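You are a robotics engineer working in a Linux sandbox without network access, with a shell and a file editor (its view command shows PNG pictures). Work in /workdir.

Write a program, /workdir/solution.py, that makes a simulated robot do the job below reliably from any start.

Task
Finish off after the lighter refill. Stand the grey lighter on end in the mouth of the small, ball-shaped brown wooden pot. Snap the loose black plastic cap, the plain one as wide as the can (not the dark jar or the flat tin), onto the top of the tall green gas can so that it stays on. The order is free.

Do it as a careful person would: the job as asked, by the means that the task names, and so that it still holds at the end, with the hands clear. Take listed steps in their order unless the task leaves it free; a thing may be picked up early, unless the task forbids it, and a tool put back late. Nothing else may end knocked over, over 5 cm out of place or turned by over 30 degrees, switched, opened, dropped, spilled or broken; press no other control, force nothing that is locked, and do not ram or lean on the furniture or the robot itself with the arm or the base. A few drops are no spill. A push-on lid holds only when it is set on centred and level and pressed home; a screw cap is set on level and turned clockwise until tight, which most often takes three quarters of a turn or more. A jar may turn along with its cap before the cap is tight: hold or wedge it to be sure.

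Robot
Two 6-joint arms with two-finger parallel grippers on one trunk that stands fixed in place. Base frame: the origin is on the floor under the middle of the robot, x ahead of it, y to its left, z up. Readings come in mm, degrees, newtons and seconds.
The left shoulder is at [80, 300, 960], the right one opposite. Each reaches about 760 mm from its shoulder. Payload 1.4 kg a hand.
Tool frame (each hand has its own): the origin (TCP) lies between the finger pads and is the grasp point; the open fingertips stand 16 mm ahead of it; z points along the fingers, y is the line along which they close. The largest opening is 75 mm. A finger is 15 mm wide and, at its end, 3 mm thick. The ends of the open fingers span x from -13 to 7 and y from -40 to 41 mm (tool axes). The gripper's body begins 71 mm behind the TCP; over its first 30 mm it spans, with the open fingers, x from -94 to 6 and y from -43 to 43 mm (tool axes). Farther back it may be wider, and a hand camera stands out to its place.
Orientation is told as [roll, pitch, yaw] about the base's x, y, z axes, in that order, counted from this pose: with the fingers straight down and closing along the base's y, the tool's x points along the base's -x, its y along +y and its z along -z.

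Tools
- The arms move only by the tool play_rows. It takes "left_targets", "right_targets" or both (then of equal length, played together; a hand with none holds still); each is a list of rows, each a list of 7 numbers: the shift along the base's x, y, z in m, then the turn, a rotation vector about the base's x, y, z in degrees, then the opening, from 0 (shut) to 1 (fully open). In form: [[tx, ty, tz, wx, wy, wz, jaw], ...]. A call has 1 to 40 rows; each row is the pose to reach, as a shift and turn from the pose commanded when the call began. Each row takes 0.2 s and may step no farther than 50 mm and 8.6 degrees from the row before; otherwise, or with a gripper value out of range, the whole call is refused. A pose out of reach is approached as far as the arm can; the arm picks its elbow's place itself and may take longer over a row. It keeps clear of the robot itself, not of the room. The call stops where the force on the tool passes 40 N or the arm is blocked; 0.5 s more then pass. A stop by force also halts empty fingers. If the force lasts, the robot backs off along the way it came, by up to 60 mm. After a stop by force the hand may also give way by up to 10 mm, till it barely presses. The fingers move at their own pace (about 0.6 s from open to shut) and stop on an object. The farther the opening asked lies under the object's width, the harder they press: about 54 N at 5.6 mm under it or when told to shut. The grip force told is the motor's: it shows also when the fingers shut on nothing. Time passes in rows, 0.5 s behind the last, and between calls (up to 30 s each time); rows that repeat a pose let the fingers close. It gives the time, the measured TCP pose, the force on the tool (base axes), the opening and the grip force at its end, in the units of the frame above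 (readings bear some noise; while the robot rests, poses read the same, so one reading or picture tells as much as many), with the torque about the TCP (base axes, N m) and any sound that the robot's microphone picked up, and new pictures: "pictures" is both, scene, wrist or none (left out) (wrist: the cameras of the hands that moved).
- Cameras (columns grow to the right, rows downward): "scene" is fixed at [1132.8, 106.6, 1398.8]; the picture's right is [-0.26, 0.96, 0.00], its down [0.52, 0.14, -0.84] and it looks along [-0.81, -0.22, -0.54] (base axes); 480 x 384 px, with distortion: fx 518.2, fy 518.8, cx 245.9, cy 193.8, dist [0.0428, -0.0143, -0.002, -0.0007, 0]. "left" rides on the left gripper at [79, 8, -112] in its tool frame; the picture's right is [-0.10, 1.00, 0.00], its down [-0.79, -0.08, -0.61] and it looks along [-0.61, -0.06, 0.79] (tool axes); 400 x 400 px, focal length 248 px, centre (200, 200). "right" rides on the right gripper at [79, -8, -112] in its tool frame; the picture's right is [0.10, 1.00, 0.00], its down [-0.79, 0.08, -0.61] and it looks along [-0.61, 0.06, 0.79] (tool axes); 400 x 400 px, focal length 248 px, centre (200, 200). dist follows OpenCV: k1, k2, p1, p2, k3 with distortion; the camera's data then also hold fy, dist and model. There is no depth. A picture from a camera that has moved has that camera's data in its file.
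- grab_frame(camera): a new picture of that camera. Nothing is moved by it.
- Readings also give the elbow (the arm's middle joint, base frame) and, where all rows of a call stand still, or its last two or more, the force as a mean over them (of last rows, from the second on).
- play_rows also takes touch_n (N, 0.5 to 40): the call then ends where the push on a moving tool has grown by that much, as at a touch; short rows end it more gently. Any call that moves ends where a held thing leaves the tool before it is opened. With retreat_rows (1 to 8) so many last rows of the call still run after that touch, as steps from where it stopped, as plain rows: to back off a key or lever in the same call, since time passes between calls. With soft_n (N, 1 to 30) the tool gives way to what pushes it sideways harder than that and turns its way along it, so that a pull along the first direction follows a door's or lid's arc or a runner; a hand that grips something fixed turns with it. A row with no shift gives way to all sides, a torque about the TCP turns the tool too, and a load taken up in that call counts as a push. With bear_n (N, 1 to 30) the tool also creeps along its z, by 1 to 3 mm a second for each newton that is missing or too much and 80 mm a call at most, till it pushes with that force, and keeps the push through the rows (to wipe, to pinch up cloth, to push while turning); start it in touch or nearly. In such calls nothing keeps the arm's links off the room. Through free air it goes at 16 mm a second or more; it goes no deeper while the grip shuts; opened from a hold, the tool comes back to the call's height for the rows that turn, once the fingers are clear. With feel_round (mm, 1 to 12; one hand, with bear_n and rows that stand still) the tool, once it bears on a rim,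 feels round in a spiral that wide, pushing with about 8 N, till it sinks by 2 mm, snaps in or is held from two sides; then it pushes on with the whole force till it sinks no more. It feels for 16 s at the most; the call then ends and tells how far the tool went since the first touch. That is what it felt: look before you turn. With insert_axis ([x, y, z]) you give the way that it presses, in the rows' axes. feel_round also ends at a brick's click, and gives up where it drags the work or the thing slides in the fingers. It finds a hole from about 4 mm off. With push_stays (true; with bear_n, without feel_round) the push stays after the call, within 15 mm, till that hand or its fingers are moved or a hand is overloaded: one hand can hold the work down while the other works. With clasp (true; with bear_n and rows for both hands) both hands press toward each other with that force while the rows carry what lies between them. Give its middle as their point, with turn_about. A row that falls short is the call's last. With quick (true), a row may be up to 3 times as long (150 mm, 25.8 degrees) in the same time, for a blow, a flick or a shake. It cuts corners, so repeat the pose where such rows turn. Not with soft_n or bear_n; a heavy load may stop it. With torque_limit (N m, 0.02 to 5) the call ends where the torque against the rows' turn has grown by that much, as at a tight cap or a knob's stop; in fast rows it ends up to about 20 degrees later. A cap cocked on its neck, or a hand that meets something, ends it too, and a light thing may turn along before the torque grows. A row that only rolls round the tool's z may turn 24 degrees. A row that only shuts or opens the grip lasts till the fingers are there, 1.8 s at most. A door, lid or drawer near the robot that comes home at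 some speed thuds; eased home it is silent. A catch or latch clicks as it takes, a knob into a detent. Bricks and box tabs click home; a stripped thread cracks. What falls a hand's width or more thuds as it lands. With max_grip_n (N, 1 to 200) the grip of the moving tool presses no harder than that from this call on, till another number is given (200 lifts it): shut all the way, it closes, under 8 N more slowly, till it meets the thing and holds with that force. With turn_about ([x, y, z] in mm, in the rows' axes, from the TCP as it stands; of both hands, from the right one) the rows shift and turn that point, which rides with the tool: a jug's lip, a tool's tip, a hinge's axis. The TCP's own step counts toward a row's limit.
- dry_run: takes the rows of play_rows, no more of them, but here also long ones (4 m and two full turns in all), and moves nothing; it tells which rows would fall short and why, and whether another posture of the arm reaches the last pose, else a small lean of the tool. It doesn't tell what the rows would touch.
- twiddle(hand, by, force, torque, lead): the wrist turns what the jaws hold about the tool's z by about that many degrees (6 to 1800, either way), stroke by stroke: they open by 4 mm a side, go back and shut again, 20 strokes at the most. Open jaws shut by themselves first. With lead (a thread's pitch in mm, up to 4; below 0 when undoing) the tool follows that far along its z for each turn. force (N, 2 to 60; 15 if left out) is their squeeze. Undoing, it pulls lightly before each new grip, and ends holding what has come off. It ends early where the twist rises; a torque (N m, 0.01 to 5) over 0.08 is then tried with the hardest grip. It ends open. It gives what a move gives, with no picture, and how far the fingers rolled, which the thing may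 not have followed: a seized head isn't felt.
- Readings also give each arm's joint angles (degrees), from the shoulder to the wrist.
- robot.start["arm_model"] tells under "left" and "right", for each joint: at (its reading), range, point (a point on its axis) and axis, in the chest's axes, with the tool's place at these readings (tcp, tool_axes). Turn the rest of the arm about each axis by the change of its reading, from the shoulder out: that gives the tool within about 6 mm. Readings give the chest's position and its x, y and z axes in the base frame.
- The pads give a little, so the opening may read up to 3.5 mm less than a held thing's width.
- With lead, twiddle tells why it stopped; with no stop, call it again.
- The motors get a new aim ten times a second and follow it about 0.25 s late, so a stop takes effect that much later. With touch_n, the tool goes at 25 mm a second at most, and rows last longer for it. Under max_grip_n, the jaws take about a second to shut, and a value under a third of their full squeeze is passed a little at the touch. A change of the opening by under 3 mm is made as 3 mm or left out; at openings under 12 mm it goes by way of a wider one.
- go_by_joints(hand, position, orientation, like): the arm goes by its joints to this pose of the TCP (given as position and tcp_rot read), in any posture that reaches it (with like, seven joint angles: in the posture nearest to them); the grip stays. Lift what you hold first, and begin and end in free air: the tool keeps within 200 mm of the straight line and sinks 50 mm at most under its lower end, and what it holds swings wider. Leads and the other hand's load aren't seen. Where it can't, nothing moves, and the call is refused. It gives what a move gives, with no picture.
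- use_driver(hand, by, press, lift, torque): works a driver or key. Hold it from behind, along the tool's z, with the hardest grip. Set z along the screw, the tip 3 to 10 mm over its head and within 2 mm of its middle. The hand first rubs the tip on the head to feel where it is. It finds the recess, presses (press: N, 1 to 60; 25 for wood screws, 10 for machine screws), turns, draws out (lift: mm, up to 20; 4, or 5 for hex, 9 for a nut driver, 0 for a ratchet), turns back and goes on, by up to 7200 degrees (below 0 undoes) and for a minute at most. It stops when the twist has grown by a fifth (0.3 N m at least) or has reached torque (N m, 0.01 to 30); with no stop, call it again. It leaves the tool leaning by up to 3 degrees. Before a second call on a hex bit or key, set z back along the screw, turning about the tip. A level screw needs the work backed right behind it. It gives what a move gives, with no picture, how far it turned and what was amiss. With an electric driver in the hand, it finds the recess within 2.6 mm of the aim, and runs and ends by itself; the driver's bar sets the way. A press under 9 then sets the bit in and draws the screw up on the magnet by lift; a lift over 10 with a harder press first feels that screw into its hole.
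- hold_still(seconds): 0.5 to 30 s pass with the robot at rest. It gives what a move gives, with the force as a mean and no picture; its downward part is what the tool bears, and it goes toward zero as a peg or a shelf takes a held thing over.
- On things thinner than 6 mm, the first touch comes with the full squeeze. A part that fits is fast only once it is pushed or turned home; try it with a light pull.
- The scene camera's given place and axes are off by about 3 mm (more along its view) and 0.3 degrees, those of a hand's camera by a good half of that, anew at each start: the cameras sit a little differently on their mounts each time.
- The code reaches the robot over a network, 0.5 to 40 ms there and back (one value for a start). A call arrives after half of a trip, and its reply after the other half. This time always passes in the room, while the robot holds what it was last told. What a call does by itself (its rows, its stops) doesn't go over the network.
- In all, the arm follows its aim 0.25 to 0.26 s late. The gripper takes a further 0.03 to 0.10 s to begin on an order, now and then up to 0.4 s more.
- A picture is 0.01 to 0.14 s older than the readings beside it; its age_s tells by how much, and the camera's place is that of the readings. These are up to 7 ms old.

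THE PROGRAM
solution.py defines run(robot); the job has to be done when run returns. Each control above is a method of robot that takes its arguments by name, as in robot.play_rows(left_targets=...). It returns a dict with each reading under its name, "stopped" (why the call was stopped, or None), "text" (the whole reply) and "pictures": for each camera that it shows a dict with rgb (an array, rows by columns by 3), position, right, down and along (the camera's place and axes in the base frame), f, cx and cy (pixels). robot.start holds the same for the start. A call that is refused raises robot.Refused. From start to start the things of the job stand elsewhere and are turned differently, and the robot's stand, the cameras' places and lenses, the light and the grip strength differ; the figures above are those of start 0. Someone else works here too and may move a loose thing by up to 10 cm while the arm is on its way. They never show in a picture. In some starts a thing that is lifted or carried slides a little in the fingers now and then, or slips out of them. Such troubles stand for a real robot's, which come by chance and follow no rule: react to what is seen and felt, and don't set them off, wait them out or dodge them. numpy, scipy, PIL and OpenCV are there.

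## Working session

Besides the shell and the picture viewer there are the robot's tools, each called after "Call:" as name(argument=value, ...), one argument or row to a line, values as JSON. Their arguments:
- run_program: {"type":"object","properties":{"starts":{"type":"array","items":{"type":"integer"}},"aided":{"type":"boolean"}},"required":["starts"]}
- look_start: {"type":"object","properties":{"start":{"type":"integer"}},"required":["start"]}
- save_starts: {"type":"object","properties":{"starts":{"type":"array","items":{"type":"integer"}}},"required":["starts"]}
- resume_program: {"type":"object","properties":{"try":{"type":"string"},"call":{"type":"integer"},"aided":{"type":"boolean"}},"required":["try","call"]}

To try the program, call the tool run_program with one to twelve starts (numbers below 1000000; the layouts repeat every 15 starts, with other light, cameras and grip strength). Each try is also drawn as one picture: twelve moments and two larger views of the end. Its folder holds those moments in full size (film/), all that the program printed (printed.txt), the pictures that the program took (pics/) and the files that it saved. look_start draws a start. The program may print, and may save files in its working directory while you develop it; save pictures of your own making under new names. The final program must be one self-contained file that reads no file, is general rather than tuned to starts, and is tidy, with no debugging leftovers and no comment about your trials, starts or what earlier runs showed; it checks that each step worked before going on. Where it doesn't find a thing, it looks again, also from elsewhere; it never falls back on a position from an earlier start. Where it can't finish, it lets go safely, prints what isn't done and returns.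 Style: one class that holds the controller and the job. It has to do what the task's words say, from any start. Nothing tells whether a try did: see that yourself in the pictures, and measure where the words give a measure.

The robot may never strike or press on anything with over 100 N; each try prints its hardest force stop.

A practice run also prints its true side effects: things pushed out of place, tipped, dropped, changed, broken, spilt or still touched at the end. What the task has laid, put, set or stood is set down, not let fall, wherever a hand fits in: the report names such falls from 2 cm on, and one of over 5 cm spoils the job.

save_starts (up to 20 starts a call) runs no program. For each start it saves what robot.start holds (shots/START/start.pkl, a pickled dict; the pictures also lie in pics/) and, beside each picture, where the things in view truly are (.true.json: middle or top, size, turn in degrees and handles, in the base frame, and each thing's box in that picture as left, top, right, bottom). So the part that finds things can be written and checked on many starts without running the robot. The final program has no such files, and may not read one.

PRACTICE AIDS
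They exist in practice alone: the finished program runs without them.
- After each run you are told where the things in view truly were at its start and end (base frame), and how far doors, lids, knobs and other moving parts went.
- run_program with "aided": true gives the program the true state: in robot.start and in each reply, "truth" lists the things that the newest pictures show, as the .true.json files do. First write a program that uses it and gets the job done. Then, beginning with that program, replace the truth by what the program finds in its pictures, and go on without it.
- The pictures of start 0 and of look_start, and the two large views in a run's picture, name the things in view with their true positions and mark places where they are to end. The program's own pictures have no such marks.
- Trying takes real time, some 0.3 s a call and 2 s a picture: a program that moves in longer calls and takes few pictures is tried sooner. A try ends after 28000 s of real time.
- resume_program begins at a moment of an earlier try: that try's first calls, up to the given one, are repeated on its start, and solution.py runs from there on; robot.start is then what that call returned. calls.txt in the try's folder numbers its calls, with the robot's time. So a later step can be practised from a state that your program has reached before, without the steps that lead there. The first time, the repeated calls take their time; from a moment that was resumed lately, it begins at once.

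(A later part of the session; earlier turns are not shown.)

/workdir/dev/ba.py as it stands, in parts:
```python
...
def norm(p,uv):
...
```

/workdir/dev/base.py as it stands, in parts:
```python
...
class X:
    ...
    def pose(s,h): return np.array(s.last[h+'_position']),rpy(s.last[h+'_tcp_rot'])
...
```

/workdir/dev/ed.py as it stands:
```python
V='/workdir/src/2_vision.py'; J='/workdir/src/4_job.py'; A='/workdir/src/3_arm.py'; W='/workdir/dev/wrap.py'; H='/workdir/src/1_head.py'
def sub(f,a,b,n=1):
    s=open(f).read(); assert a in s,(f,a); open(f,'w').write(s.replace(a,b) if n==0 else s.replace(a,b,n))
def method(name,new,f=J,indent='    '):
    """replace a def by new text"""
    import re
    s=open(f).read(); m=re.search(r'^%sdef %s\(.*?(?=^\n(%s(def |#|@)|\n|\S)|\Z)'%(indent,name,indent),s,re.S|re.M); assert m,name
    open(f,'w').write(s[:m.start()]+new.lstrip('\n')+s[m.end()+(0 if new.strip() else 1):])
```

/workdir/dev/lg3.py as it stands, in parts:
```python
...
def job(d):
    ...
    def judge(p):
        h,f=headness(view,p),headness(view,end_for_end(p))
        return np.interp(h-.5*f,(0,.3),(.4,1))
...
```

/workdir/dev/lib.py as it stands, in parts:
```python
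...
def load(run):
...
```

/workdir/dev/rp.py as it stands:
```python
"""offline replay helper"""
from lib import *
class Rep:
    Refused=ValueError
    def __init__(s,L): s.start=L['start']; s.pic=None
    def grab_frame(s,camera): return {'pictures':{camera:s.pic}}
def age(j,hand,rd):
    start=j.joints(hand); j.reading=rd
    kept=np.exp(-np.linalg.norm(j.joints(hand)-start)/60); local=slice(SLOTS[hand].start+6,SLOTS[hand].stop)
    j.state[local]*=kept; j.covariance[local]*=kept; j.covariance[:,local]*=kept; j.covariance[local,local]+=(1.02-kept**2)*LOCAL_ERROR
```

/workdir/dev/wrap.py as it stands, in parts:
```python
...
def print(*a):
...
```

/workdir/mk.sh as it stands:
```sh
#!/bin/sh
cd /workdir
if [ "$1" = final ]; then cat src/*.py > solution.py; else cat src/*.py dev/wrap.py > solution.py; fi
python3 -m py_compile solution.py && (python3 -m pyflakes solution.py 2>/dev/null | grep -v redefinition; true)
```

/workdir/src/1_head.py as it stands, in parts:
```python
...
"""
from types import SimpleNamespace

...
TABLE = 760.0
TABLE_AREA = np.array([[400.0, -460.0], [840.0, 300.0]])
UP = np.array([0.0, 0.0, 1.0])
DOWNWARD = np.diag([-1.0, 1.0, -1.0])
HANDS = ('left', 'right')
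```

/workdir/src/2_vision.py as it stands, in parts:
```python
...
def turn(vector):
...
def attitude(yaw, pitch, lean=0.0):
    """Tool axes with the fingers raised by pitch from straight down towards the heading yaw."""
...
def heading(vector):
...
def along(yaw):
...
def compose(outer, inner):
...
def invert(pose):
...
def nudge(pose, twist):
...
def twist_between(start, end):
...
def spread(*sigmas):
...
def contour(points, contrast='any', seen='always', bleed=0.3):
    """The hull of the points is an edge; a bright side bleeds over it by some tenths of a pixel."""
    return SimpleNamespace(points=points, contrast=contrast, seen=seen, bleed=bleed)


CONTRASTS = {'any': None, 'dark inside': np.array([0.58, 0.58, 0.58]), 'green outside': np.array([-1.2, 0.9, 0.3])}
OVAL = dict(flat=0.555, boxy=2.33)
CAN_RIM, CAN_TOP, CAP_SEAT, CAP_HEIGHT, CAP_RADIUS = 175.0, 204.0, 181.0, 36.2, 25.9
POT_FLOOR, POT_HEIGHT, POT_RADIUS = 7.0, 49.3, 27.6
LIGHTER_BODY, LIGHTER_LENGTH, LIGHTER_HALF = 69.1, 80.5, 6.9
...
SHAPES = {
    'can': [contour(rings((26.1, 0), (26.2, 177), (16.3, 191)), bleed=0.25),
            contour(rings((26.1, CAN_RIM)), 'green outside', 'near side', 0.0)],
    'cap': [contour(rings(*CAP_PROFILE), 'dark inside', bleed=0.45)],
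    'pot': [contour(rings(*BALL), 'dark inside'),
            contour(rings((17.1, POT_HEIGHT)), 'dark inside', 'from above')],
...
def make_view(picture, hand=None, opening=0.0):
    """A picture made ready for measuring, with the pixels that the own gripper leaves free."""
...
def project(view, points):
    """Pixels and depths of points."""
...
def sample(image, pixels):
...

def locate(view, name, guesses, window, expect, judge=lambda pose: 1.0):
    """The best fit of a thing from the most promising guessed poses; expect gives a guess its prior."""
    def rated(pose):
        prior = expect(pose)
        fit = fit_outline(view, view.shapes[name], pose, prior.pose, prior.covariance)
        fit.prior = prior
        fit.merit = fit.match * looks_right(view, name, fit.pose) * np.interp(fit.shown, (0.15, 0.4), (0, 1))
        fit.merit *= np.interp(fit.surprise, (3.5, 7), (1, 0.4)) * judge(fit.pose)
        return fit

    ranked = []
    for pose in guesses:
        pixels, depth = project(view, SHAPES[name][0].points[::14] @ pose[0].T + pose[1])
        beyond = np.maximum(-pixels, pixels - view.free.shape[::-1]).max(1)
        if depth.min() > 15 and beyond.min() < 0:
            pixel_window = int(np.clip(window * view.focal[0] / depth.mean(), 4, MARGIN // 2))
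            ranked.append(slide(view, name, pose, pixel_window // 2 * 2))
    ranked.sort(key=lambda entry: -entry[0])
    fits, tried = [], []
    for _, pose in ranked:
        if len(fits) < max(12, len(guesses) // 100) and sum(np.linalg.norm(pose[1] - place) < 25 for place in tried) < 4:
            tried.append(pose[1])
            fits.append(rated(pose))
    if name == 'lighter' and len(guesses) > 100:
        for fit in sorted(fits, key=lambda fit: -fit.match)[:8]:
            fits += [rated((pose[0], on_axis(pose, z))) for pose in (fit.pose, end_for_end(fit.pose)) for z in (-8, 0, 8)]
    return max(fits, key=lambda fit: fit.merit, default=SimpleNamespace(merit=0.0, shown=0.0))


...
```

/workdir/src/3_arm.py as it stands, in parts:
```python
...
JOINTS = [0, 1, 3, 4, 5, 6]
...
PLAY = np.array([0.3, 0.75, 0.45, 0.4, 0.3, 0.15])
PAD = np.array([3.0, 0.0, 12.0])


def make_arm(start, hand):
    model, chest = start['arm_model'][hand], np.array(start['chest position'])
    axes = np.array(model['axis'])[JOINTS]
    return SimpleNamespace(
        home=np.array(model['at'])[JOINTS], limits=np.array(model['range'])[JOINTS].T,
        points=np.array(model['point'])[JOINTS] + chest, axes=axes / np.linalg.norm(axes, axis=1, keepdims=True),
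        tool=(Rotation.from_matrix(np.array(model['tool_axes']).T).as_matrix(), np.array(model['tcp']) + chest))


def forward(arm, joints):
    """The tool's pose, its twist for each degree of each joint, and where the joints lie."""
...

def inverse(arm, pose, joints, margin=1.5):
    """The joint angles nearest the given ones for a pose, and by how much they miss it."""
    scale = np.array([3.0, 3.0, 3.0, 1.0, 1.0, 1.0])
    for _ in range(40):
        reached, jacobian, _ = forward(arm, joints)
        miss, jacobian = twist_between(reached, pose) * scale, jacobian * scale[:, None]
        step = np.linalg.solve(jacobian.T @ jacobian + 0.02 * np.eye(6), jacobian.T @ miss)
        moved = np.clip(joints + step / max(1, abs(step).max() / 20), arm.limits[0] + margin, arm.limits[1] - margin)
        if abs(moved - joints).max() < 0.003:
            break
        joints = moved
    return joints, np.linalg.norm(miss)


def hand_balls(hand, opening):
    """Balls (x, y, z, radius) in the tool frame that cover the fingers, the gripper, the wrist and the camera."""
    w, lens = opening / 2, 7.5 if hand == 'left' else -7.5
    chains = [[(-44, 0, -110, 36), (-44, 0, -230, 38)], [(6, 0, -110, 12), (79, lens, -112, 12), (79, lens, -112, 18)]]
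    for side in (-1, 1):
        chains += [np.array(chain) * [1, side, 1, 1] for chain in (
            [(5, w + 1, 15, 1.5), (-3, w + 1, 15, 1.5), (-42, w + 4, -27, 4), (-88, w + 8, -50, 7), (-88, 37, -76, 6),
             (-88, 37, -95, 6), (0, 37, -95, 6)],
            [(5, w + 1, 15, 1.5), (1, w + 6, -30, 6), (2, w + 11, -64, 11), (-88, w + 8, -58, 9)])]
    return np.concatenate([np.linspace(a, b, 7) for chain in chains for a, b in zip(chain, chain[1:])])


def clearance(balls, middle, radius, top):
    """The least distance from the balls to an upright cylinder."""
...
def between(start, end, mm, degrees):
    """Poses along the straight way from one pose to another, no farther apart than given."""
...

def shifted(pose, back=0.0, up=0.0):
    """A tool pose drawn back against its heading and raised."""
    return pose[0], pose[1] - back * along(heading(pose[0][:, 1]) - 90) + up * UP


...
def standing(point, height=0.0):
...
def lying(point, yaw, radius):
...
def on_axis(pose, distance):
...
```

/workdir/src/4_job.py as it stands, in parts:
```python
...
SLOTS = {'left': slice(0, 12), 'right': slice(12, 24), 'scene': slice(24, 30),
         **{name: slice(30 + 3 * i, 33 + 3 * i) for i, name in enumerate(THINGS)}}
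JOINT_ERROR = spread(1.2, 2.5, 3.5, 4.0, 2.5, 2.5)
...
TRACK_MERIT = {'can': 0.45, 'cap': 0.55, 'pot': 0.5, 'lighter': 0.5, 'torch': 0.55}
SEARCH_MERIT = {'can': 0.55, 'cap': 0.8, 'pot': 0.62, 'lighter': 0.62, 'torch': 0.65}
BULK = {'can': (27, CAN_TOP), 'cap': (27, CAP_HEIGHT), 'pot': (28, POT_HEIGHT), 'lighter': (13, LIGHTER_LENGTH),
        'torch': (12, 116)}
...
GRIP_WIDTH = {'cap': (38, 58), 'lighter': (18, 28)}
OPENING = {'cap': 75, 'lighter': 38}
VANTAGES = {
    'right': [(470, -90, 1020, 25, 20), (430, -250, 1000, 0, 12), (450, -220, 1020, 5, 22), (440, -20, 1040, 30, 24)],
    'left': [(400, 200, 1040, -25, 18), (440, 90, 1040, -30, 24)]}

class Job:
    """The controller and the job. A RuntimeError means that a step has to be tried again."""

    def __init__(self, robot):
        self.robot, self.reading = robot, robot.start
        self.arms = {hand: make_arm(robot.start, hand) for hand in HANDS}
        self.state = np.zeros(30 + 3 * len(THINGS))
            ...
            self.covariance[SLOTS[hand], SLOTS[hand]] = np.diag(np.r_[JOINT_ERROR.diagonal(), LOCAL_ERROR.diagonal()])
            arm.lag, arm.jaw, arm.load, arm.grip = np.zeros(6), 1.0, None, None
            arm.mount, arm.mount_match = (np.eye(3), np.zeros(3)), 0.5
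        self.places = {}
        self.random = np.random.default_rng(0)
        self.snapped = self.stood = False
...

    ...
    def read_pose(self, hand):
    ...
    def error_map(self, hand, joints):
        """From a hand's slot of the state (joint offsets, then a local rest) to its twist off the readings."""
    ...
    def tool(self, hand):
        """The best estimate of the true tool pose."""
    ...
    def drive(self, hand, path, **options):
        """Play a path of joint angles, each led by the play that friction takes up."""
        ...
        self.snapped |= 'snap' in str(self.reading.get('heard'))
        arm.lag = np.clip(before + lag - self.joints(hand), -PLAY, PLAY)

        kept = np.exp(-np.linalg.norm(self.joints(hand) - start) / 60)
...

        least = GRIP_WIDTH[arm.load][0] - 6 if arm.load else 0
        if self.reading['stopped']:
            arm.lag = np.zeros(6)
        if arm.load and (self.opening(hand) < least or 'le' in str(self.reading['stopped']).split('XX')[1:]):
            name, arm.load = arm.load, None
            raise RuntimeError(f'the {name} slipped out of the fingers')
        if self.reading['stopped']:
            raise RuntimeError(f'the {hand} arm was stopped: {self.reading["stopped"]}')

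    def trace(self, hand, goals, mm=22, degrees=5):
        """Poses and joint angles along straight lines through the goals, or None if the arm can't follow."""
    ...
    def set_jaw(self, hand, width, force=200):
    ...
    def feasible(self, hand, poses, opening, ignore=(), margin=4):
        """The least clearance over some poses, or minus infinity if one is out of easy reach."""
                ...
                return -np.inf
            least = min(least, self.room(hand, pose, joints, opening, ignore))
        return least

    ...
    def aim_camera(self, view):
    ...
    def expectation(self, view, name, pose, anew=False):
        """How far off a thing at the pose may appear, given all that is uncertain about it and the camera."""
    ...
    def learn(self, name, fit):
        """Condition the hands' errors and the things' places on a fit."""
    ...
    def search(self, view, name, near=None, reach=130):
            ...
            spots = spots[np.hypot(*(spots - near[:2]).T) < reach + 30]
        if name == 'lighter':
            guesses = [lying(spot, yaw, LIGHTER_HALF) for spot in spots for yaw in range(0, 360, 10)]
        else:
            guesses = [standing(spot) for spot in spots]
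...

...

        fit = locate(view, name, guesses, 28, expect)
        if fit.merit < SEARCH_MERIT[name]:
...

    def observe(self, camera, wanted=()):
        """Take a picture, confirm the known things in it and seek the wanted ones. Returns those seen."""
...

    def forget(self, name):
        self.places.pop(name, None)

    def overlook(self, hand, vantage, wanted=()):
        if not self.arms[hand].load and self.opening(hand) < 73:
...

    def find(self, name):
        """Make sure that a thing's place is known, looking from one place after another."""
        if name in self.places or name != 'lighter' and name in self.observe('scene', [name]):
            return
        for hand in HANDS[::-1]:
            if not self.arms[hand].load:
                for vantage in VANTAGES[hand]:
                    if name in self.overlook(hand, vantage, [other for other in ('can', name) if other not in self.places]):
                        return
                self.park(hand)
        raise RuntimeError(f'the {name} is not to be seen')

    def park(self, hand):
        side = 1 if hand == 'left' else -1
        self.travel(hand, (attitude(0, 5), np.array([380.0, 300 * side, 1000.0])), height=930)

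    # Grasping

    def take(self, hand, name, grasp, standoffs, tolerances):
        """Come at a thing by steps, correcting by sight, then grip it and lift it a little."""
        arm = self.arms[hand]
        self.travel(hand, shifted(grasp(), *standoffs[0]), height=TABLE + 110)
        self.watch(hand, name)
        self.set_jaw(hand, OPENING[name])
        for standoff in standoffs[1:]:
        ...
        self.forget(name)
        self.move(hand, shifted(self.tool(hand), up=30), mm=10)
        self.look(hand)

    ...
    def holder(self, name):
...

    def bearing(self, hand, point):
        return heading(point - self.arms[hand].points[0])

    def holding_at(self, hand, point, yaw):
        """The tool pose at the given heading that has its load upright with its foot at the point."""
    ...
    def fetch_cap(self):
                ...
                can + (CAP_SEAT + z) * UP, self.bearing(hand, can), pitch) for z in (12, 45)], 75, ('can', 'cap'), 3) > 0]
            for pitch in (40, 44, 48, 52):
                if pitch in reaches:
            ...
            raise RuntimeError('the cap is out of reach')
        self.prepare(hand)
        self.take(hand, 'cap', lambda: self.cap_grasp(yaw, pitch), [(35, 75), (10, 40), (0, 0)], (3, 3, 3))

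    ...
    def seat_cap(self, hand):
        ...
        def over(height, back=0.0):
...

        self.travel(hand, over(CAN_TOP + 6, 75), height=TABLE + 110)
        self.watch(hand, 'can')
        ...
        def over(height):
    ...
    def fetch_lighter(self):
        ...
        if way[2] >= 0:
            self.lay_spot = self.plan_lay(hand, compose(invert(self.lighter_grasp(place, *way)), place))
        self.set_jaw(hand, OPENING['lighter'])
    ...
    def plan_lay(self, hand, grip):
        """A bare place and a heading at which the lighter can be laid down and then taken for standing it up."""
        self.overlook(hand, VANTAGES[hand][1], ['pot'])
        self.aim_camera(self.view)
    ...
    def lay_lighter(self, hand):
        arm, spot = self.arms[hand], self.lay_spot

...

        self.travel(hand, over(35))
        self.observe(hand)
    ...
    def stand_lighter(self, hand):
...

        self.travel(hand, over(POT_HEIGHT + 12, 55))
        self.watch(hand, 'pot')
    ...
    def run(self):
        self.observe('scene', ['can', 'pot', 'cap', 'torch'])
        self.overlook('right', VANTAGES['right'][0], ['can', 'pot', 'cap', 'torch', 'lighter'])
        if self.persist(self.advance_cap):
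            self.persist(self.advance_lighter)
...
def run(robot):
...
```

```bash
cd /workdir/dev
cat > e6.py <<'E'
from ed import *
method('headness','''
def lighter_likeness(view, pose):
    """From 0 to 1, how well a face shows a plain grey body with a label, a distinct foot and a head
    with a black lever beside a bright shield."""
    zs, ys = np.arange(-9, 80, 2.0), np.linspace(-10, 10, 11)
    top = np.sign((view.camera[1] - pose[1]) @ pose[0][:, 0])
    face = np.stack([np.full((len(zs), len(ys)), 4 * top), *np.meshgrid(ys, zs)], 2)
    pixels = project(view, face @ pose[0].T + pose[1])[0]
    if sample(view.free, pixels).min() < 0.99:
        return 0.0
    colour = 2 * np.log(sample(view.image, pixels))
    head, colour = colour[zs > 68].mean(2), colour[:, 1:-1]
    plain = colour[(abs(zs - 12) < 6) | (abs(zs - 59) < 7)]
    body = plain.mean(0)
    red, green, blue = body.mean(0)
    foot = np.linalg.norm(colour[zs < 4] - colour[abs(zs - 7) < 3].mean(0), axis=2)
    label = (colour[abs(zs - 35) < 15] - body)[:, 2:-2].mean(2)
    cues = [((plain - body).std(), (0.14, 0.25), (1, 0.2)),
            (np.ptp(body.mean(1)), (0.5, 0.8), (1, 0.5)),
            (np.hypot(red - green - 0.19, blue - green + 0.25), (0.12, 0.25), (1, 0.3)),
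            (body.mean() - view.white, (-1.2, -0.9, -0.15, 0), (0.3, 1, 1, 0.5)),
            (np.sqrt(np.square(label).mean()), (0.03, 0.08), (0.75, 1)),
            (np.median(foot.max(0)), (0.15, 0.5), (0.3, 1)),
            (np.ptp(head), (0.4, 1.1), (0.4, 1)),
            (head.max() - body.mean(), (0, 0.3), (0.6, 1)),
            (abs(head - head[:, ::-1])[1:-1].mean(), (0.1, 0.5), (0.8, 1))]
    return np.prod([np.interp(*cue) for cue in cues])
''',V,'')
sub(V,"""    return SimpleNamespace(
        shapes=dict(SHAPES), hand=hand, focal=focal, centre=centre, free=free, light=light, maps={}, rgb=rgb,
        tones={name: tone.astype(np.float32) for name, tone in tones.items()},
        image=cv2.GaussianBlur(np.sqrt(rgb.astype(np.float32) + 8), (0, 0), 0.6),
        camera=(axes, np.array(picture['position'], float)))""","""    image = cv2.GaussianBlur(np.sqrt(rgb.astype(np.float32) + 8), (0, 0), 0.6)
    return SimpleNamespace(
        shapes=dict(SHAPES), hand=hand, focal=focal, centre=centre, free=free, light=light, maps={}, rgb=rgb,
        tones={name: tone.astype(np.float32) for name, tone in tones.items()},
        image=image, white=2 * np.log(np.percentile(image[:190].mean(2), 90)),
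        camera=(axes, np.array(picture['position'], float)))""")
sub(J,"fit = locate(view, name, guesses, 28, expect)","fit = locate(view, name, guesses, 28, expect, lighter_likeness if name == 'lighter' else None)")
sub(V,"judge=lambda pose: 1.0):","judge=None):")
sub(V,"* judge(fit.pose)","* (judge(view, fit.pose) if judge else 1)")
sub(V,"    if name == 'lighter' and len(guesses) > 100:\n","    if judge:\n")
sub(J,"""        if name == 'lighter':
            guesses = [lying""","""        if name == 'lighter':
            spots = spots[np.linalg.norm(np.c_[spots, np.full(len(spots), TABLE)] - view.camera[1], axis=1) < 500]
            guesses = [lying""")
sub(J,"'lighter': 0.62, 'torch': 0.65}","'lighter': 0.55, 'torch': 0.65}")
E
python3 e6.py; cat lg2.py | head -40; cat lg3.py | head -30
```

```text
from lib import *
# dataset: (view, true pose fitted) incl. new runs
D=pickle.load(open('lg.pkl','rb'))
for d in sorted(glob.glob('/workdir/runs/01[2-6]_start*')):
    L=pickle.load(open(d+'/calls.pkl','rb'))
    for n,cam,p,rd,tr in frames(L):
        t=tr.get('pocket lighter')
        if cam=='scene' or not t or rd[cam+'_grip_width']<70 or rd[cam+'_position'][2]<990 or t['centre'][2]>770: continue
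        view=make_view(p,cam,75)
        yaw=t['yaw']+90; pose=lying(np.array(t['centre'])-40*along(yaw),yaw,LIGHTER_HALF)
        rng=np.random.default_rng(0)
        gs=[nudge(pose,rng.normal(size=6)*[0,0,4,10,10,5]) for i in range(30)]
        f=locate(view,'lighter',gs,30,lambda p:SimpleNamespace(pose=p,covariance=spread(2,2,5,10,10,10)))
        if f.merit>.45 and f.shown>.8: D.append(dict(st=d[-9:],tag=n,cam=cam,p=p,pose=f.pose,match=f.match,merit=f.merit))
pickle.dump(D,open('lg2.pkl','wb')); print(len(D))
def flip(p): return p[0]@np.diag([1,-1,-1.]),on_axis(p,LIGHTER_BODY)
def feats(view,pose):
    eye=(view.camera[1]-pose[1])@pose[0]
    def patch(zs,x):
        P=np.array([[[x*np.sign(eye[0]),y,z] for y in np.linspace(-10,10,11)] for z in zs])
        px=project(view,P@pose[0].T+pose[1])[0]
        return np.log(sample(view.light,px)+1e-3) if (sample(view.free,px)>.99).mean()>.95 else None
    head,foot,body=patch((71,73,75,77),3),patch((-2,-4,-6,-8),3),patch((8,12,16,54,58,62),5)
    if head is None or body is None: return None
    b=body.mean(0)
    f=lambda a: (np.nan,)*3 if a is None else (np.ptp(a,axis=1).mean(),abs((a-a[:,::-1])).mean(),np.ptp(a-b,axis=1).mean())
    return np.r_[f(head),f(foot),np.ptp(b),(body-b).std()]
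ims=[]
for d in D:
    view=make_view(d['p'],d['cam'],75); print(d['st'],d['tag'],'%.2f'%d['match'],feats(view,d['pose']))
from lib import *
import time
D=pickle.load(open('lg2.pkl','rb'))
_fo=fit_outline; F=[]
def fit_outline(*a):
    f=_fo(*a); F.append(f); return f
import lib; lib.fit_outline=fit_outline
def job(d):
    view=make_view(d['p'],d['cam'],75); F.clear()
    # level the camera with the known pose
    view.camera=(view.camera[0],view.camera[1]+[0,0,767.3-on_axis(d['pose'],35)[2]]); T=on_axis(d['pose'],35)*[1,1,0]
    spots=np.stack(np.meshgrid(*(np.arange(low+20,high,45) for low,high in TABLE_AREA.T)),2).reshape(-1,2)
    spots=spots[np.hypot(*(spots-view.camera[1][:2]).T)<430]
    g=[lying(s,y,LIGHTER_HALF) for s in spots for y in range(0,360,10)]
    def judge(p):
        h,f=headness(view,p),headness(view,end_for_end(p))
        return np.interp(h-.5*f,(0,.3),(.4,1))
    t=time.process_time()
    locate(view,'lighter',g,28,lambda p:SimpleNamespace(pose=lying(p[1],heading(p[0][:,2]),LIGHTER_HALF),covariance=spread(2,2,15,60,60,5)),judge)
    R={'true':[],'rev':[],'false':[]}
    for f in F:
        k='false' if np.hypot(*(on_axis(f.pose,35)-T)[:2])>22 else 'true' if f.pose[0][:,2]@d['pose'][0][:,2]>0 else 'rev'
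        R[k].append((f.merit,f.match,headness(view,f.pose),*on_axis(f.pose,35)[:2]))
    return f"{d['st']} {d['tag']} {d['cam']} {d['match']:.2f} "+' '.join(f"{k} {np.array(max(v,default=(0,)))[:3 if k!='false' else 5]}" for k,v in R.items())+f' {time.process_time()-t:.1f}s'
from multiprocessing import Pool
print('\n'.join(Pool(2).map(job,D)))
```

```bash
cd /workdir/dev && cat > lg7.py <<'E'
from lib import *
import time
D=pickle.load(open('lg2.pkl','rb'))
def job(d):
    view=make_view(d['p'],d['cam'],75)
    view.camera=(view.camera[0],view.camera[1]+[0,0,767.3-on_axis(d['pose'],35)[2]]); T=on_axis(d['pose'],35)*[1,1,0]
    spots=np.stack(np.meshgrid(*(np.arange(low+20,high,45) for low,high in TABLE_AREA.T)),2).reshape(-1,2)
    spots=spots[np.linalg.norm(np.c_[spots,np.full(len(spots),TABLE)]-view.camera[1],axis=1)<500]
    g=[lying(s,y,LIGHTER_HALF) for s in spots for y in range(0,360,10)]
    t=time.process_time()
    f=locate(view,'lighter',g,28,lambda p:SimpleNamespace(pose=lying(p[1],heading(p[0][:,2]),LIGHTER_HALF),covariance=spread(2,2,15,60,60,5)),lighter_likeness)
    k='none' if not hasattr(f,'pose') else 'false' if np.hypot(*(on_axis(f.pose,35)-T)[:2])>22 else 'T' if f.pose[0][:,2]@d['pose'][0][:,2]>0 else 'REV'
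    return f"{d['cam'][0]}:{k}{f.merit:.2f}/{time.process_time()-t:.0f}s"
from multiprocessing import Pool
print(' '.join(Pool(2).map(job,D)))
E
OMP_NUM_THREADS=1 python3 lg7.py
```

```text
r:T0.77/4s r:T0.75/4s r:T0.48/3s l:false0.13/1s r:REV0.05/2s r:T0.83/2s r:T0.65/2s l:REV0.80/1s r:false0.04/2s r:T0.79/2s r:T0.72/2s l:T0.82/1s r:false0.12/2s r:T0.56/3s r:T0.77/5s l:REV0.42/2s r:T0.93/3s r:false0.19/2s r:T0.82/3s l:REV0.67/1s r:T0.87/2s r:false0.33/2s r:T0.84/4s l:T0.52/2s r:false0.05/3s r:T0.81/3s r:REV0.51/4s l:T0.59/2s r:false0.05/2s r:T0.83/2s r:T0.71/3s l:REV0.72/1s r:T0.89/2s r:T0.89/2s r:T0.87/2s l:T0.84/2s l:REV0.07/3s r:T0.87/3s l:T0.88/2s l:false0.12/3s r:T0.92/3s r:REV0.47/2s r:T0.77/3s l:REV0.75/1s l:T0.65/2s r:T0.89/2s r:T0.87/2s r:T0.81/2s r:T0.88/2s l:REV0.86/2s l:REV0.19/2s r:T0.83/2s r:false0.08/3s r:T0.92/2s r:T0.88/2s
```

```bash
cd /workdir/dev && cat > e7.py <<'E'
from ed import *
sub(A,"PAD = np.array([3.0, 0.0, 12.0])","""EASY_RANGE = np.array([[-180, -180, 28, -180, -180, -180], [180, 180, 180, 79, 180, 180]])
STRIDE = np.array([2.4, 2.6, 3.2, 5.0, 5.0, 6.0])
PAD, LENS, SIGHT = np.array([3.0, 0.0, 12.0]), np.array([79.0, 0.0, -112.0]), np.array([-0.31, 0.0, 0.95])""")
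sub(A,"limits=np.array(model['range'])[JOINTS].T,","limits=np.clip(np.array(model['range'])[JOINTS].T, *EASY_RANGE),")
sub(A,"def inverse(arm, pose, joints, margin=1.5):","def inverse(arm, pose, joints, margin=1.5, mm_per_degree=3.0):")
sub(A,"scale = np.array([3.0, 3.0, 3.0, 1.0, 1.0, 1.0])","scale = np.repeat([mm_per_degree, 1.0], 3)")
sub(A,"def shifted(",'''def sweep(stops):
    """Joint angles in small strides from the first stop through the others."""
    return [joints for start, end in zip(stops, stops[1:])
            for joints in np.linspace(start, end, int(abs((end - start) / STRIDE).max()) + 2)[1:]]


def shifted(''')
s=open(J).read(); a=s.index('VANTAGES = {'); b=s.index('\n\nclass Job')
open(J,'w').write(s[:a]+"SURVEY = [np.array([x, y, TABLE]) for x in (520.0, 660.0) for y in (-300.0, -130.0, 40.0, 200.0)]\n"+s[b:])
sub(J,"""            arm.lag, arm.jaw, arm.load, arm.grip = np.zeros(6), 1.0, None, None
""","""            arm.lag, arm.jaw = np.zeros(6), 1.0
            arm.load = arm.grip = arm.seat = arm.spot = None
""")
sub(J,"        self.places = {}\n","        self.places, self.hints, self.view = {}, {}, None\n")
method('solve','''
    def offset(self, hand, joints):
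        """The twist from the arm model's tool pose at some joint readings to the true one."""
        misfit = twist_between(forward(self.arms[hand], self.joints(hand))[0], self.read_pose(hand))
        return misfit + self.error_map(hand, joints) @ self.state[SLOTS[hand]]

    def solve(self, hand, pose, joints=None, margin=1.5):
        """The joint readings that give a true tool pose, or None if it is out of reach."""
        arm = self.arms[hand]
        if joints is None:
            joints = inverse(arm, pose, np.r_[self.bearing(hand, pose[1]), arm.home[1:]])[0]
        joints, miss = inverse(arm, nudge(pose, -self.offset(hand, joints)), joints, margin)
        return joints if miss < 1.5 else None

    def bearing(self, hand, point):
        return heading(point - self.arms[hand].points[0])
''')
s=open(J).read(); i=s.rindex("    def bearing("); k=s.index("    def holding_at"); open(J,'w').write(s[:i]+s[k:])
sub(J,"""        arm.lag = np.clip(before + lag - self.joints(hand), -PLAY, PLAY)
""","""        short = before + lag - self.joints(hand)
        arm.lag = short if abs(short).max() > 3 else np.clip(short, -PLAY, PLAY)
""")
sub(J,"""        least = GRIP_WIDTH[arm.load][0] - 6 if arm.load else 0
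        if self.reading['stopped']:
            arm.lag = np.zeros(6)
        if arm.load and (self.opening(hand) < least or 'le' in str(self.reading['stopped']).split('XX')[1:]):
            name, arm.load = arm.load, None
            raise RuntimeError(f'the {name} slipped out of the fingers')
        if self.reading['stopped']:
            raise RuntimeError(f'the {hand} arm was stopped: {self.reading["stopped"]}')
""","""        stopped = self.reading['stopped']
        if stopped:
            arm.lag = np.zeros(6)
            self.reading = self.robot.hold_still(seconds=1.5)
        if arm.load and self.opening(hand) < GRIP_WIDTH[arm.load][0] - 6:
            name, arm.load = arm.load, None
            self.hints[name] = self.tool(hand)[1]
            raise RuntimeError(f'the {name} slipped out of the fingers')
        if stopped:
            raise RuntimeError(f'the {hand} arm was stopped: {stopped}')
""")
method('trace','')
method('move','''
    def follow(self, hand, path):
        for first in range(0, len(path), 30):
            self.drive(hand, path[first:first + 30])

    def move(self, hand, goal, mm=22):
        """Go straight to a pose, or as nearly straight as the arm can."""
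        path = [self.joints(hand)]
        for pose in between(self.tool(hand), goal, mm, 5):
            joints = self.solve(hand, pose, path[-1])
            path += [] if joints is None else [joints]
        if joints is None:
            raise RuntimeError(f'the {hand} arm cannot reach')
        self.follow(hand, sweep(path))

    def aside(self, hand, joints, shift):
        """Joint readings for the tool shifted from where these have it; it may tilt to get there."""
        arm = self.arms[hand]
        return inverse(arm, nudge(forward(arm, joints)[0], np.r_[0, 0, 0, shift]), joints, 1.5, 0.7)[0]

    def withdraw(self, hand, back, up):
        here = self.tool(hand)
        shifts = np.linspace(0, shifted(here, back, up)[1] - here[1], int(np.hypot(back, up) / 11) + 2)[1:]
        self.follow(hand, [self.aside(hand, self.joints(hand), shift) for shift in shifts])
''')
method('room','''
    def room(self, hand, joints, opening, ignore=()):
        """The least clearance of the arm and its load from the table, the other hand and the known things."""
        arm, balls = self.arms[hand], hand_balls(hand, opening)
        if arm.load:
            radius, length = BULK[arm.load]
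            balls = np.r_[balls, [(*on_axis(arm.grip, z), radius) for z in np.linspace(radius, length - radius, 5)]]
        pose, _, points = forward(arm, joints)
        pose = nudge(pose, self.offset(hand, joints))
        balls[:, :3] = balls[:, :3] @ pose[0].T + pose[1]
        heights = balls[:, 2] - balls[:, 3] - TABLE
        least = heights[balls[:, 3] == CAMERA_RADIUS].min() + 4 if 'table' in ignore else heights.min() + 4
        balls = np.r_[balls, np.c_[np.linspace(*points[2:4], 8), np.full(8, 42)]]
        least = min(least, clearance(balls, on_axis(self.read_pose(other(hand)), -90), 95, 2000))
        for name, place in self.places.items():
            if name not in ignore:
                radius, length = BULK[name]
                upright = abs(place[0][2, 2]) > 0.7
                for z in (length / 2,) if upright else np.linspace(10, length - 10, 3):
                    middle = on_axis(place, z)
                    top = middle[2] + (length / 2 if upright else min(radius, place[1][2] - TABLE))
                    least = min(least, clearance(balls, middle, radius, top))
        return least
''')
sub(J,"least = min(least, self.room(hand, pose, joints, opening, ignore))","least = min(least, self.room(hand, joints, opening, (*ignore, 'table')))")
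sub(A,"(79, lens, -112, 18)]]","(79, lens, -112, CAMERA_RADIUS)]]")
sub(A,"STRIDE =","CAMERA_RADIUS = 18\nSTRIDE =")
sub(A,"def make_arm(","def other(hand):\n    return HANDS[hand == HANDS[0]]\n\n\ndef make_arm(")
method('travel','''
    def travel(self, hand, goal, height=TABLE + 120):
        """Rise to a height or as much above it as the known things need, swing across and come down at a pose."""
        ends, opening = [self.joints(hand), self.solve(hand, goal)], self.opening(hand)
        if ends[1] is None:
            raise RuntimeError(f'the {hand} arm cannot reach')
        enough = min(25, *(self.room(hand, joints, opening) - 2 for joints in ends))
        points, best = (self.tool(hand)[1], goal[1]), (-np.inf, None)
        for inward, level in itertools.product((0, 70, 140), np.arange(height, max(TABLE + 320, height + 1), 45)):
            vias = [self.aside(hand, joints, max(level - point[2], 0) * UP - inward * along(self.bearing(hand, point)))
                    for joints, point in zip(ends, points)]
            path = sweep([ends[0], *vias, ends[1]])
            best = max(best, (min(self.room(hand, joints, opening) for joints in path), path), key=lambda way: way[0])
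            if best[0] >= enough:
                break
        if best[0] < min(enough, 5):
            raise RuntimeError(f'the {hand} arm finds no free way')
        self.follow(hand, best[1])
''')
sub(H,'from types import','import itertools\nfrom types import')
method('forget','''
    def forget(self, name):
        self.hints[name] = self.places.pop(name)[1]
''')
method('overlook','''
    def overlook(self, hand, point, wanted=()):
        """Look down on a point of the table from high up, as steeply as the arm can. Returns what is seen."""
        for pitch in range(6, 52, 3):
            axes = attitude(self.bearing(hand, point), pitch)
            lens, sight = axes @ LENS, axes @ SIGHT
            pose = axes, np.r_[point[:2], TABLE] + sight * (235 + lens[2]) / sight[2] - lens
            if self.feasible(hand, [pose], 75, ('other hand',)) > 40:
                self.park(other(hand))
                self.travel(hand, pose, TABLE + 170)
                self.set_jaw(hand, 75)
                return self.observe(hand, wanted)
        return []
''')
sub(J,"""        least = min(least, clearance(balls, on_axis(self.read_pose(other(hand)), -90), 95, 2000))
""","""        if 'other hand' not in ignore:
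            least = min(least, clearance(balls, on_axis(self.read_pose(other(hand)), -90), 95, 2000))
""")
sub(J,"(*ignore, 'table')","(*ignore, 'table', 'other hand')")
sub(J,"self.feasible(hand, [pose], 75, ('other hand',)) > 40","self.feasible(hand, [pose], 75) > 40")
method('find','''
    def find(self, name):
        """Make sure that a thing's place is known, looking from one place after another."""
        if name in self.places or name != 'lighter' and name in self.observe('scene', [name]):
            return
        hint = self.hints.get(name, self.places['can'][1] - [0, 50, 0] if 'can' in self.places else SURVEY[1])
        for point in [hint] + sorted(SURVEY, key=lambda point: np.linalg.norm((point - hint)[:2])):
            hand = 'right' if point[1] < 180 else 'left'
            hand = other(hand) if self.arms[hand].load else hand
            if name in self.overlook(hand, point, {name, 'can', 'torch'} - set(self.places)):
                return
        raise RuntimeError(f'the {name} is not to be seen')
''')
method('park','''
    def park(self, hand):
        point, side = self.tool(hand)[1], 1 if hand == 'left' else -1
        if point[0] > 420 or point[1] * side < 270 or point[2] < TABLE + 100:
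            self.travel(hand, (attitude(0, 8), np.array([350.0, 310 * side, TABLE + 200])), TABLE + 170)
''')
method('prepare','''
    def prepare(self, hand, point):
        """Get the other arm out of the way, and have this one's error measured before it comes near a point."""
        self.park(other(hand))
        if self.covariance.diagonal()[SLOTS[hand]][:6].sum() > 0.5 * JOINT_ERROR.trace():
            self.overlook(hand, point)
''')
sub(J,"        self.prepare(hand)\n        self.take(hand, 'cap'","        self.prepare(hand, (can + cap) / 2)\n        self.take(hand, 'cap'")
sub(J,"        self.prepare(hand)\n        self.travel(hand, shifted(over(25), 30), height=TABLE + 240)","        self.prepare(hand, can)\n        self.travel(hand, shifted(over(25), 30), TABLE + 240)")
sub(J,"        self.prepare(hand)\n        place, plans = self.places['lighter'], []","        self.prepare(hand, self.places['lighter'][1])\n        place, plans = self.places['lighter'], []")
sub(J,"shifted(grasp(), *standoffs[0]), height=TABLE + 110)","shifted(grasp(), *standoffs[0]))")
sub(J,"self.move(hand, shifted(self.tool(hand), up=30), mm=10)","self.withdraw(hand, 0, 30)")
sub(J,"""        arm = self.arms[hand]
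        name, arm.load = arm.load, None
        self.set_jaw(hand, width)
        self.move(hand, shifted(self.tool(hand), back, up), mm=12)""","""        self.arms[hand].load = None
        self.set_jaw(hand, width)
        self.withdraw(hand, back, up)""")
sub(J,"self.travel(hand, over(CAN_TOP + 6, 75), height=TABLE + 110)","goal = over(CAN_TOP + 6, 75)\n        self.travel(hand, goal, goal[1][2])")
sub(J,"self.travel(hand, over(POT_HEIGHT + 12, 55))","goal = over(POT_HEIGHT + 12, 55)\n        self.travel(hand, goal, goal[1][2] - 40)")
sub(J,"self.travel(hand, over(35))","self.travel(hand, over(35), TABLE + 70)")
sub(J,"self.lay_spot = self.plan_lay","self.arms[hand].spot = self.plan_lay")
sub(J,"arm, spot = self.arms[hand], self.lay_spot","arm, spot = self.arms[hand], self.arms[hand].spot")
sub(J,"self.overlook(hand, VANTAGES[hand][1], ['pot'])","self.overlook(hand, np.array([520.0, -270.0, TABLE]), ['pot'])")
sub(J,"        self.overlook('right', VANTAGES['right'][0], ['can', 'pot', 'cap', 'torch', 'lighter'])\n","")
sub(J,"for pitch in (40, 44, 48, 52):","for pitch in (40, 44, 48, 52):")
E
python3 e7.py && cat > mock.py <<'E'
"""kinematic mock: planning test with faked vision. mock.py n seed [move]"""
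from lib import *
import json,time,traceback,lib
LAY=[]
for s in range(15):
    T={}
    for f in glob.glob(f'/workdir/shots/{s}/pics/*scene*.true.json'):
        d=json.load(open(f)); d=d if isinstance(d,list) else next(v for v in d.values() if isinstance(v,list))
        T.update({t['name']:t for t in d})
    LAY.append((np.array(T['butane can']['centre'][:2],float),np.array(T['small wooden pot']['centre'][:2],float)))
class Rob:
    Refused=KeyError
    def __init__(s,lay,rng,move):
        s.start=pickle.load(open(f'/workdir/shots/{lay}/start.pkl','rb')); s.rd=dict(s.start); s.rng=rng
        s.arms={h:make_arm(s.start,h) for h in HANDS}; s.q={h:a.home.copy() for h,a in s.arms.items()}
        for a in s.arms.values(): a.limits=a.limits+[[0,0,-20,0,0,0],[0,0,0,9,0,0]]
        s.cmd={h:forward(a,a.home)[0] for h,a in s.arms.items()}
        s.off={h:rng.normal(size=6)*[.8,1.5,2.5,3,1.5,1.5] for h in HANDS}
        can,pot=LAY[lay]; s.edge=can[0]-69; s.held={}; s.rows=0; s.calls=0; s.snap=False; s.worst=(99,'')
        s.T={'can':standing(can),'pot':standing(pot),'cap':standing(can+[101,-163]),'torch':standing(can+[166,-96]),'lighter':lying(can+[-61,-71.5],5,LIGHTER_HALF)}
        s.note=''
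        if move:
            name=move if move in s.T else rng.choice(['can','cap','pot','lighter'])
            for _ in range(200):
                d=rng.uniform(50,100)*along(rng.uniform(0,360)); p=(turn([0,0,rng.normal()*25])@s.T[name][0],s.T[name][1]+d); c=on_axis(p,BULK[name][1]/2)
                if min(c[0],p[1][0])>s.edge+30 and all(np.hypot(*(c-on_axis(q,BULK[n][1]/2))[:2])>68 for n,q in s.T.items() if n!=name): break
            s.T[name]=p; s.note=f'{name}->{c[:2].round()}'
        s.update()
    def true(s,h): return forward(s.arms[h],s.q[h]+s.off[h])[0]
    def update(s):
        for h in HANDS:
            p=forward(s.arms[h],s.q[h])[0]; s.rd[h+'_position']=p[1]; s.rd[h+'_tcp_rot']=Rotation.from_matrix(p[0]@DOWNWARD).as_euler('xyz',degrees=True); s.rd[h+'_joint angles']=np.insert(s.q[h],2,0)
            if h in s.held: s.T[s.held[h][0]]=compose(s.true(h),s.held[h][1])
        s.rd['stopped']=None
    def play_rows(s,max_grip_n=None,**k):
        (key,rows),=k.items(); h=key[:-8]; o=s.cmd[h]; s.calls+=1; s.rd['heard']=None
        assert len(rows)<=40,'too many rows'
        for r in rows:
            p=nudge(o,np.r_[r[3:6],np.array(r[:3])*1000]); t=twist_between(s.cmd[h],p); assert np.linalg.norm(t[:3])<8.6 and np.linalg.norm(t[3:])<50
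            s.cmd[h]=p; q=inverse(s.arms[h],p,s.q[h],0)[0]; s.rows+=1
            s.q[h]=np.clip(s.q[h],q-PLAY,q+PLAY); s.update(); w=r[6]*75; tp=s.true(h)
            if h in s.held and w>GRIP_WIDTH[s.held[h][0]][0]:
                n=s.held.pop(h)[0]; P=s.T[n]
                if n=='cap' and P[1][2]>900: s.T[n]=standing(s.T['can'][1],CAP_SEAT); assert np.hypot(*(P[1]-s.T[n][1])[:2])<8
                elif abs(P[0][2,2])<.5: s.T[n]=lying(P[1],heading(P[0][:,2]),LIGHTER_HALF if n=='lighter' else CAP_RADIUS)
            elif h not in s.held and w==0:
                for n in ('cap','lighter'):
                    l=compose(invert(s.T[n]),(tp[0],tp[0]@PAD+tp[1]))[1]
                    if np.hypot(*l[:2])<14 and 0<l[2]<BULK[n][1]-3 and max_grip_n and max_grip_n<100: s.held[h]=(n,compose(invert(tp),s.T[n]))
                tip=tp[0]@[5,0,16]+tp[1]
                if np.linalg.norm(tip-on_axis(s.T['cap'],CAP_HEIGHT))<6 and tip[2]>950: s.snap=True; s.rd['heard']='snap'
            s.rd[h+'_grip_width']=w=({'cap':49,'lighter':23}[s.held[h][0]] if h in s.held else w)
            B=hand_balls(h,w); B[:,:3]=B[:,:3]@tp[0].T+tp[1]
            for n in ('can','torch','pot'):
                c=clearance(B,s.T[n][1],BULK[n][0],TABLE+BULK[n][1]-(13 if n=='can' else 0))
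                if not(n=='can' and s.T['cap'][1][2]>900): s.worst=min(s.worst,(round(c),n))
        return dict(s.rd)
class M(Job):
    def look(s,camera):
        if camera=='scene': return SimpleNamespace(hand=None,told=(np.eye(3),np.array([1133,107,1399.])))
        a=s.arms[camera]
        if a.load: a.grip=a.seat=s.robot.held[camera][1]
        return SimpleNamespace(hand=camera,in_tool=(np.eye(3),LENS))
    def fake(s,view,name,prior):
        P=s.robot.T[name]
        if view.hand:
            l=compose(invert(s.robot.true(view.hand)),P); d=on_axis(l,BULK[name][1]/2)-LENS
            if d@SIGHT/np.linalg.norm(d)<.72 or np.linalg.norm(d)>520: return None
            P=compose(s.tool(view.hand),l)
        if name!='lighter': P=(turn([0,0,heading(prior.pose[0][:,0])-heading(P[0][:,0])])@P[0],P[1]) if abs(P[0][2,2])>.7 else P
        t=twist_between(prior.pose,P); Rr=spread(3,3,3 if name=='lighter' else 100,1,1,1) if view.hand else spread(3,3,100,4,4,4)
        K=prior.covariance@np.linalg.inv(prior.covariance+Rr); 
        return SimpleNamespace(prior=prior,twist=K@t,covariance=prior.covariance-K@prior.covariance,surprise=np.sqrt(t@np.linalg.solve(prior.covariance+Rr,t)))
    def track(s,view,name):
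        s.aim_camera(view); f=s.fake(view,name,s.expectation(view,name,s.places[name]))
        if f and f.surprise<6: s.learn(name,f); return True
        return False
    def search(s,view,name,*a,**k):
        s.aim_camera(view); f=s.fake(view,name,s.expectation(view,name,s.robot.T[name],anew=True))
        if f and s.holder(name) is None: s.learn(name,f); return True
        return False
def bare(view,xs,ys):
    R=CUR[0]; X,Y=np.meshgrid(xs,ys,indexing='ij'); y0=R.T['torch'][1][1]-17
    return np.minimum.reduce([X-R.edge,y0-140-Y,Y-y0+440,np.hypot(X-R.T['pot'][1][0],Y-R.T['pot'][1][1])-42]).clip(0)
CUR=[None]; lib.bare_table=bare
def one(a):
    i,seed,move=a; out=[]; lib.print=lambda *a:out.append(' '.join(map(str,a)))
    R=CUR[0]=Rob(i%15,np.random.default_rng(i+1000*seed),move); j=M(R); t=time.process_time()
    try: j.run()
    except Exception: out.append(traceback.format_exc()[-500:])
    e=R.T['lighter'][1]-R.T['pot'][1]; ok=R.snap and np.hypot(*e[:2])<6 and R.T['lighter'][0][2,2]>.98
    if not ok or out or R.worst[0]<3 or seed==0: return f'{i} {"ok" if ok else "FAIL"} {R.note} can {R.T["can"][1][:2].round()} pot {R.T["pot"][1][:2].round()} rows {R.rows} calls {R.calls} cpu {time.process_time()-t:.0f} {R.worst} {out[:3]}'
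if __name__=='__main__':
    from multiprocessing import Pool
    n,seed=int(sys.argv[1]),int(sys.argv[2]); move=sys.argv[3] if len(sys.argv)>3 else None
    print('\n'.join(filter(None,Pool(2).map(one,[(i,seed,move) for i in range(n)],1))))
E
OMP_NUM_THREADS=1 timeout 550 python3 mock.py 15 0
```

```text
0 FAIL  can [549. 113.] pot [ 569. -249.] rows 228 calls 24 cpu 9 (28, 'torch') ['setback: there is no room to turn the lighter', 'setback: there is no room to turn the lighter']
1 ok  can [499. 113.] pot [ 586. -285.] rows 427 calls 50 cpu 7 (5, 'pot') []
2 ok  can [499.  63.] pot [ 581. -265.] rows 427 calls 50 cpu 5 (5, 'pot') []
3 ok  can [499. 113.] pot [ 635. -175.] rows 403 calls 48 cpu 17 (4, 'pot') []
4 ok  can [499. 113.] pot [ 501. -195.] rows 420 calls 49 cpu 7 (4, 'pot') []
5 ok  can [499. 113.] pot [ 723. -156.] rows 404 calls 48 cpu 4 (5, 'pot') []
6 ok  can [499. 113.] pot [ 681. -198.] rows 413 calls 49 cpu 5 (4, 'pot') []
7 ok  can [499. 113.] pot [ 647. -277.] rows 413 calls 49 cpu 5 (4, 'pot') []
8 ok  can [499. 113.] pot [ 653. -243.] rows 412 calls 49 cpu 11 (4, 'pot') []
9 ok  can [499. 113.] pot [ 572. -202.] rows 414 calls 49 cpu 5 (4, 'pot') []
10 ok  can [499. 163.] pot [ 570. -241.] rows 434 calls 50 cpu 5 (5, 'pot') []
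11 ok  can [499. 113.] pot [ 546. -257.] rows 427 calls 50 cpu 5 (5, 'pot') []
12 ok  can [499. 113.] pot [ 710. -154.] rows 413 calls 48 cpu 5 (5, 'pot') []
13 ok  can [549. 163.] pot [ 636. -224.] rows 400 calls 49 cpu 7 (5, 'pot') []
14 ok  can [499.  63.] pot [ 590. -236.] rows 413 calls 50 cpu 4 (5, 'pot') []
```

```bash
cd /workdir && ./mk.sh && echo built
```

```text
built
```

Call:
run_program(
  starts=[4],
  aided=true,
)

```text
start 4: the program ran to its end; ended at 161 s after 68 calls; force stops 0; side effects: none; picture: runs/017_start4/film.png
truly, at the start (base frame, mm): pocket lighter middle [478.0, 45.0, 768.0], turned -85.0 degrees; small wooden pot middle [501.0, -195.0, 784.0], turned -97.0 degrees; butane can middle [499.0, 113.0, 857.0], turned -75.0 degrees; square file middle [433.0, 267.0, 763.0], turned -65.0 degrees; mechanical pencil middle [499.0, 219.0, 764.0], turned -48.0 degrees; steel micro spatula middle [465.0, 155.0, 762.0], turned 6.0 degrees; stubby screwdriver middle [562.0, 221.0, 770.0], turned 14.0 degrees; ballpoint pen middle [566.0, 215.0, 765.0], turned -94.0 degrees; clipper lever middle [604.0, 291.0, 767.0], turned to -0.0 degrees (shut 0.0, open 360.0); nail clipper middle [605.0, 293.0, 765.0], turned -109.0 degrees; brass spacer middle [618.0, 331.0, 764.0], turned 16.0 degrees; thick filling nozzle middle [450.0, 78.0, 767.0], turned 0.0 degrees; chewing gum pack middle [617.0, 234.0, 764.0], turned -39.0 degrees; splitter lead middle [580.0, 142.0, 764.0]; splitter lead middle [588.0, 138.0, 764.0]; splitter socket middle [552.0, 97.0, 765.0], turned 82.0 degrees
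truly, at the end (base frame, mm): pocket lighter middle [478.0, 45.0, 768.0], turned -85.0 degrees; small wooden pot middle [501.0, -195.0, 784.0], turned -97.0 degrees; butane can middle [499.0, 113.0, 857.0], turned -75.0 degrees; square file middle [433.0, 267.0, 763.0], turned -65.0 degrees; can cap middle [499.0, 112.0, 959.0], turned 11.0 degrees; mechanical pencil middle [499.0, 219.0, 764.0], turned -48.0 degrees; steel micro spatula middle [465.0, 155.0, 762.0], turned 6.0 degrees; stubby screwdriver middle [562.0, 221.0, 770.0], turned 14.0 degrees; ballpoint pen middle [566.0, 215.0, 765.0], turned -94.0 degrees; thick filling nozzle middle [438.0, 76.0, 764.0], turned -106.0 degrees; clipper lever middle [604.0, 291.0, 767.0], turned to -0.0 degrees (shut 0.0, open 360.0); nail clipper middle [605.0, 293.0, 765.0], turned -109.0 degrees; brass spacer middle [618.0, 331.0, 764.0], turned 16.0 degrees; chewing gum pack middle [617.0, 234.0, 764.0], turned -39.0 degrees; splitter lead middle [580.0, 142.0, 764.0]; smoked box lid middle [682.0, 311.0, 863.0], turned to -0.0 degrees (shut 0.0, open 110.0)
truly, parts that move: clipper lever turns from 0 (shut) to 360 (open) degrees: -0 at the start, -0 to -0 on the way, -0 at the end; valve stem slides from 0 (shut) to 2 (open) mm: -0 at the start, -0 to -0 on the way, -0 at the end; torch button slides from 0 (shut) to 2 (open) mm: -0 at the start, -0 to -0 on the way, -0 at the end; smoked box lid turns from 0 (shut) to 110 (open) degrees: -0 at the start, -0 to -0 on the way, -0 at the end; gas lever slides from 0 (shut) to 3 (open) mm: -0 at the start, -0 to -0 on the way, -0 at the end
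setback: the lighter is not where it was
setback: the lighter is not where it was
t 160.7 calls 68 pics 26 cpu 42
```

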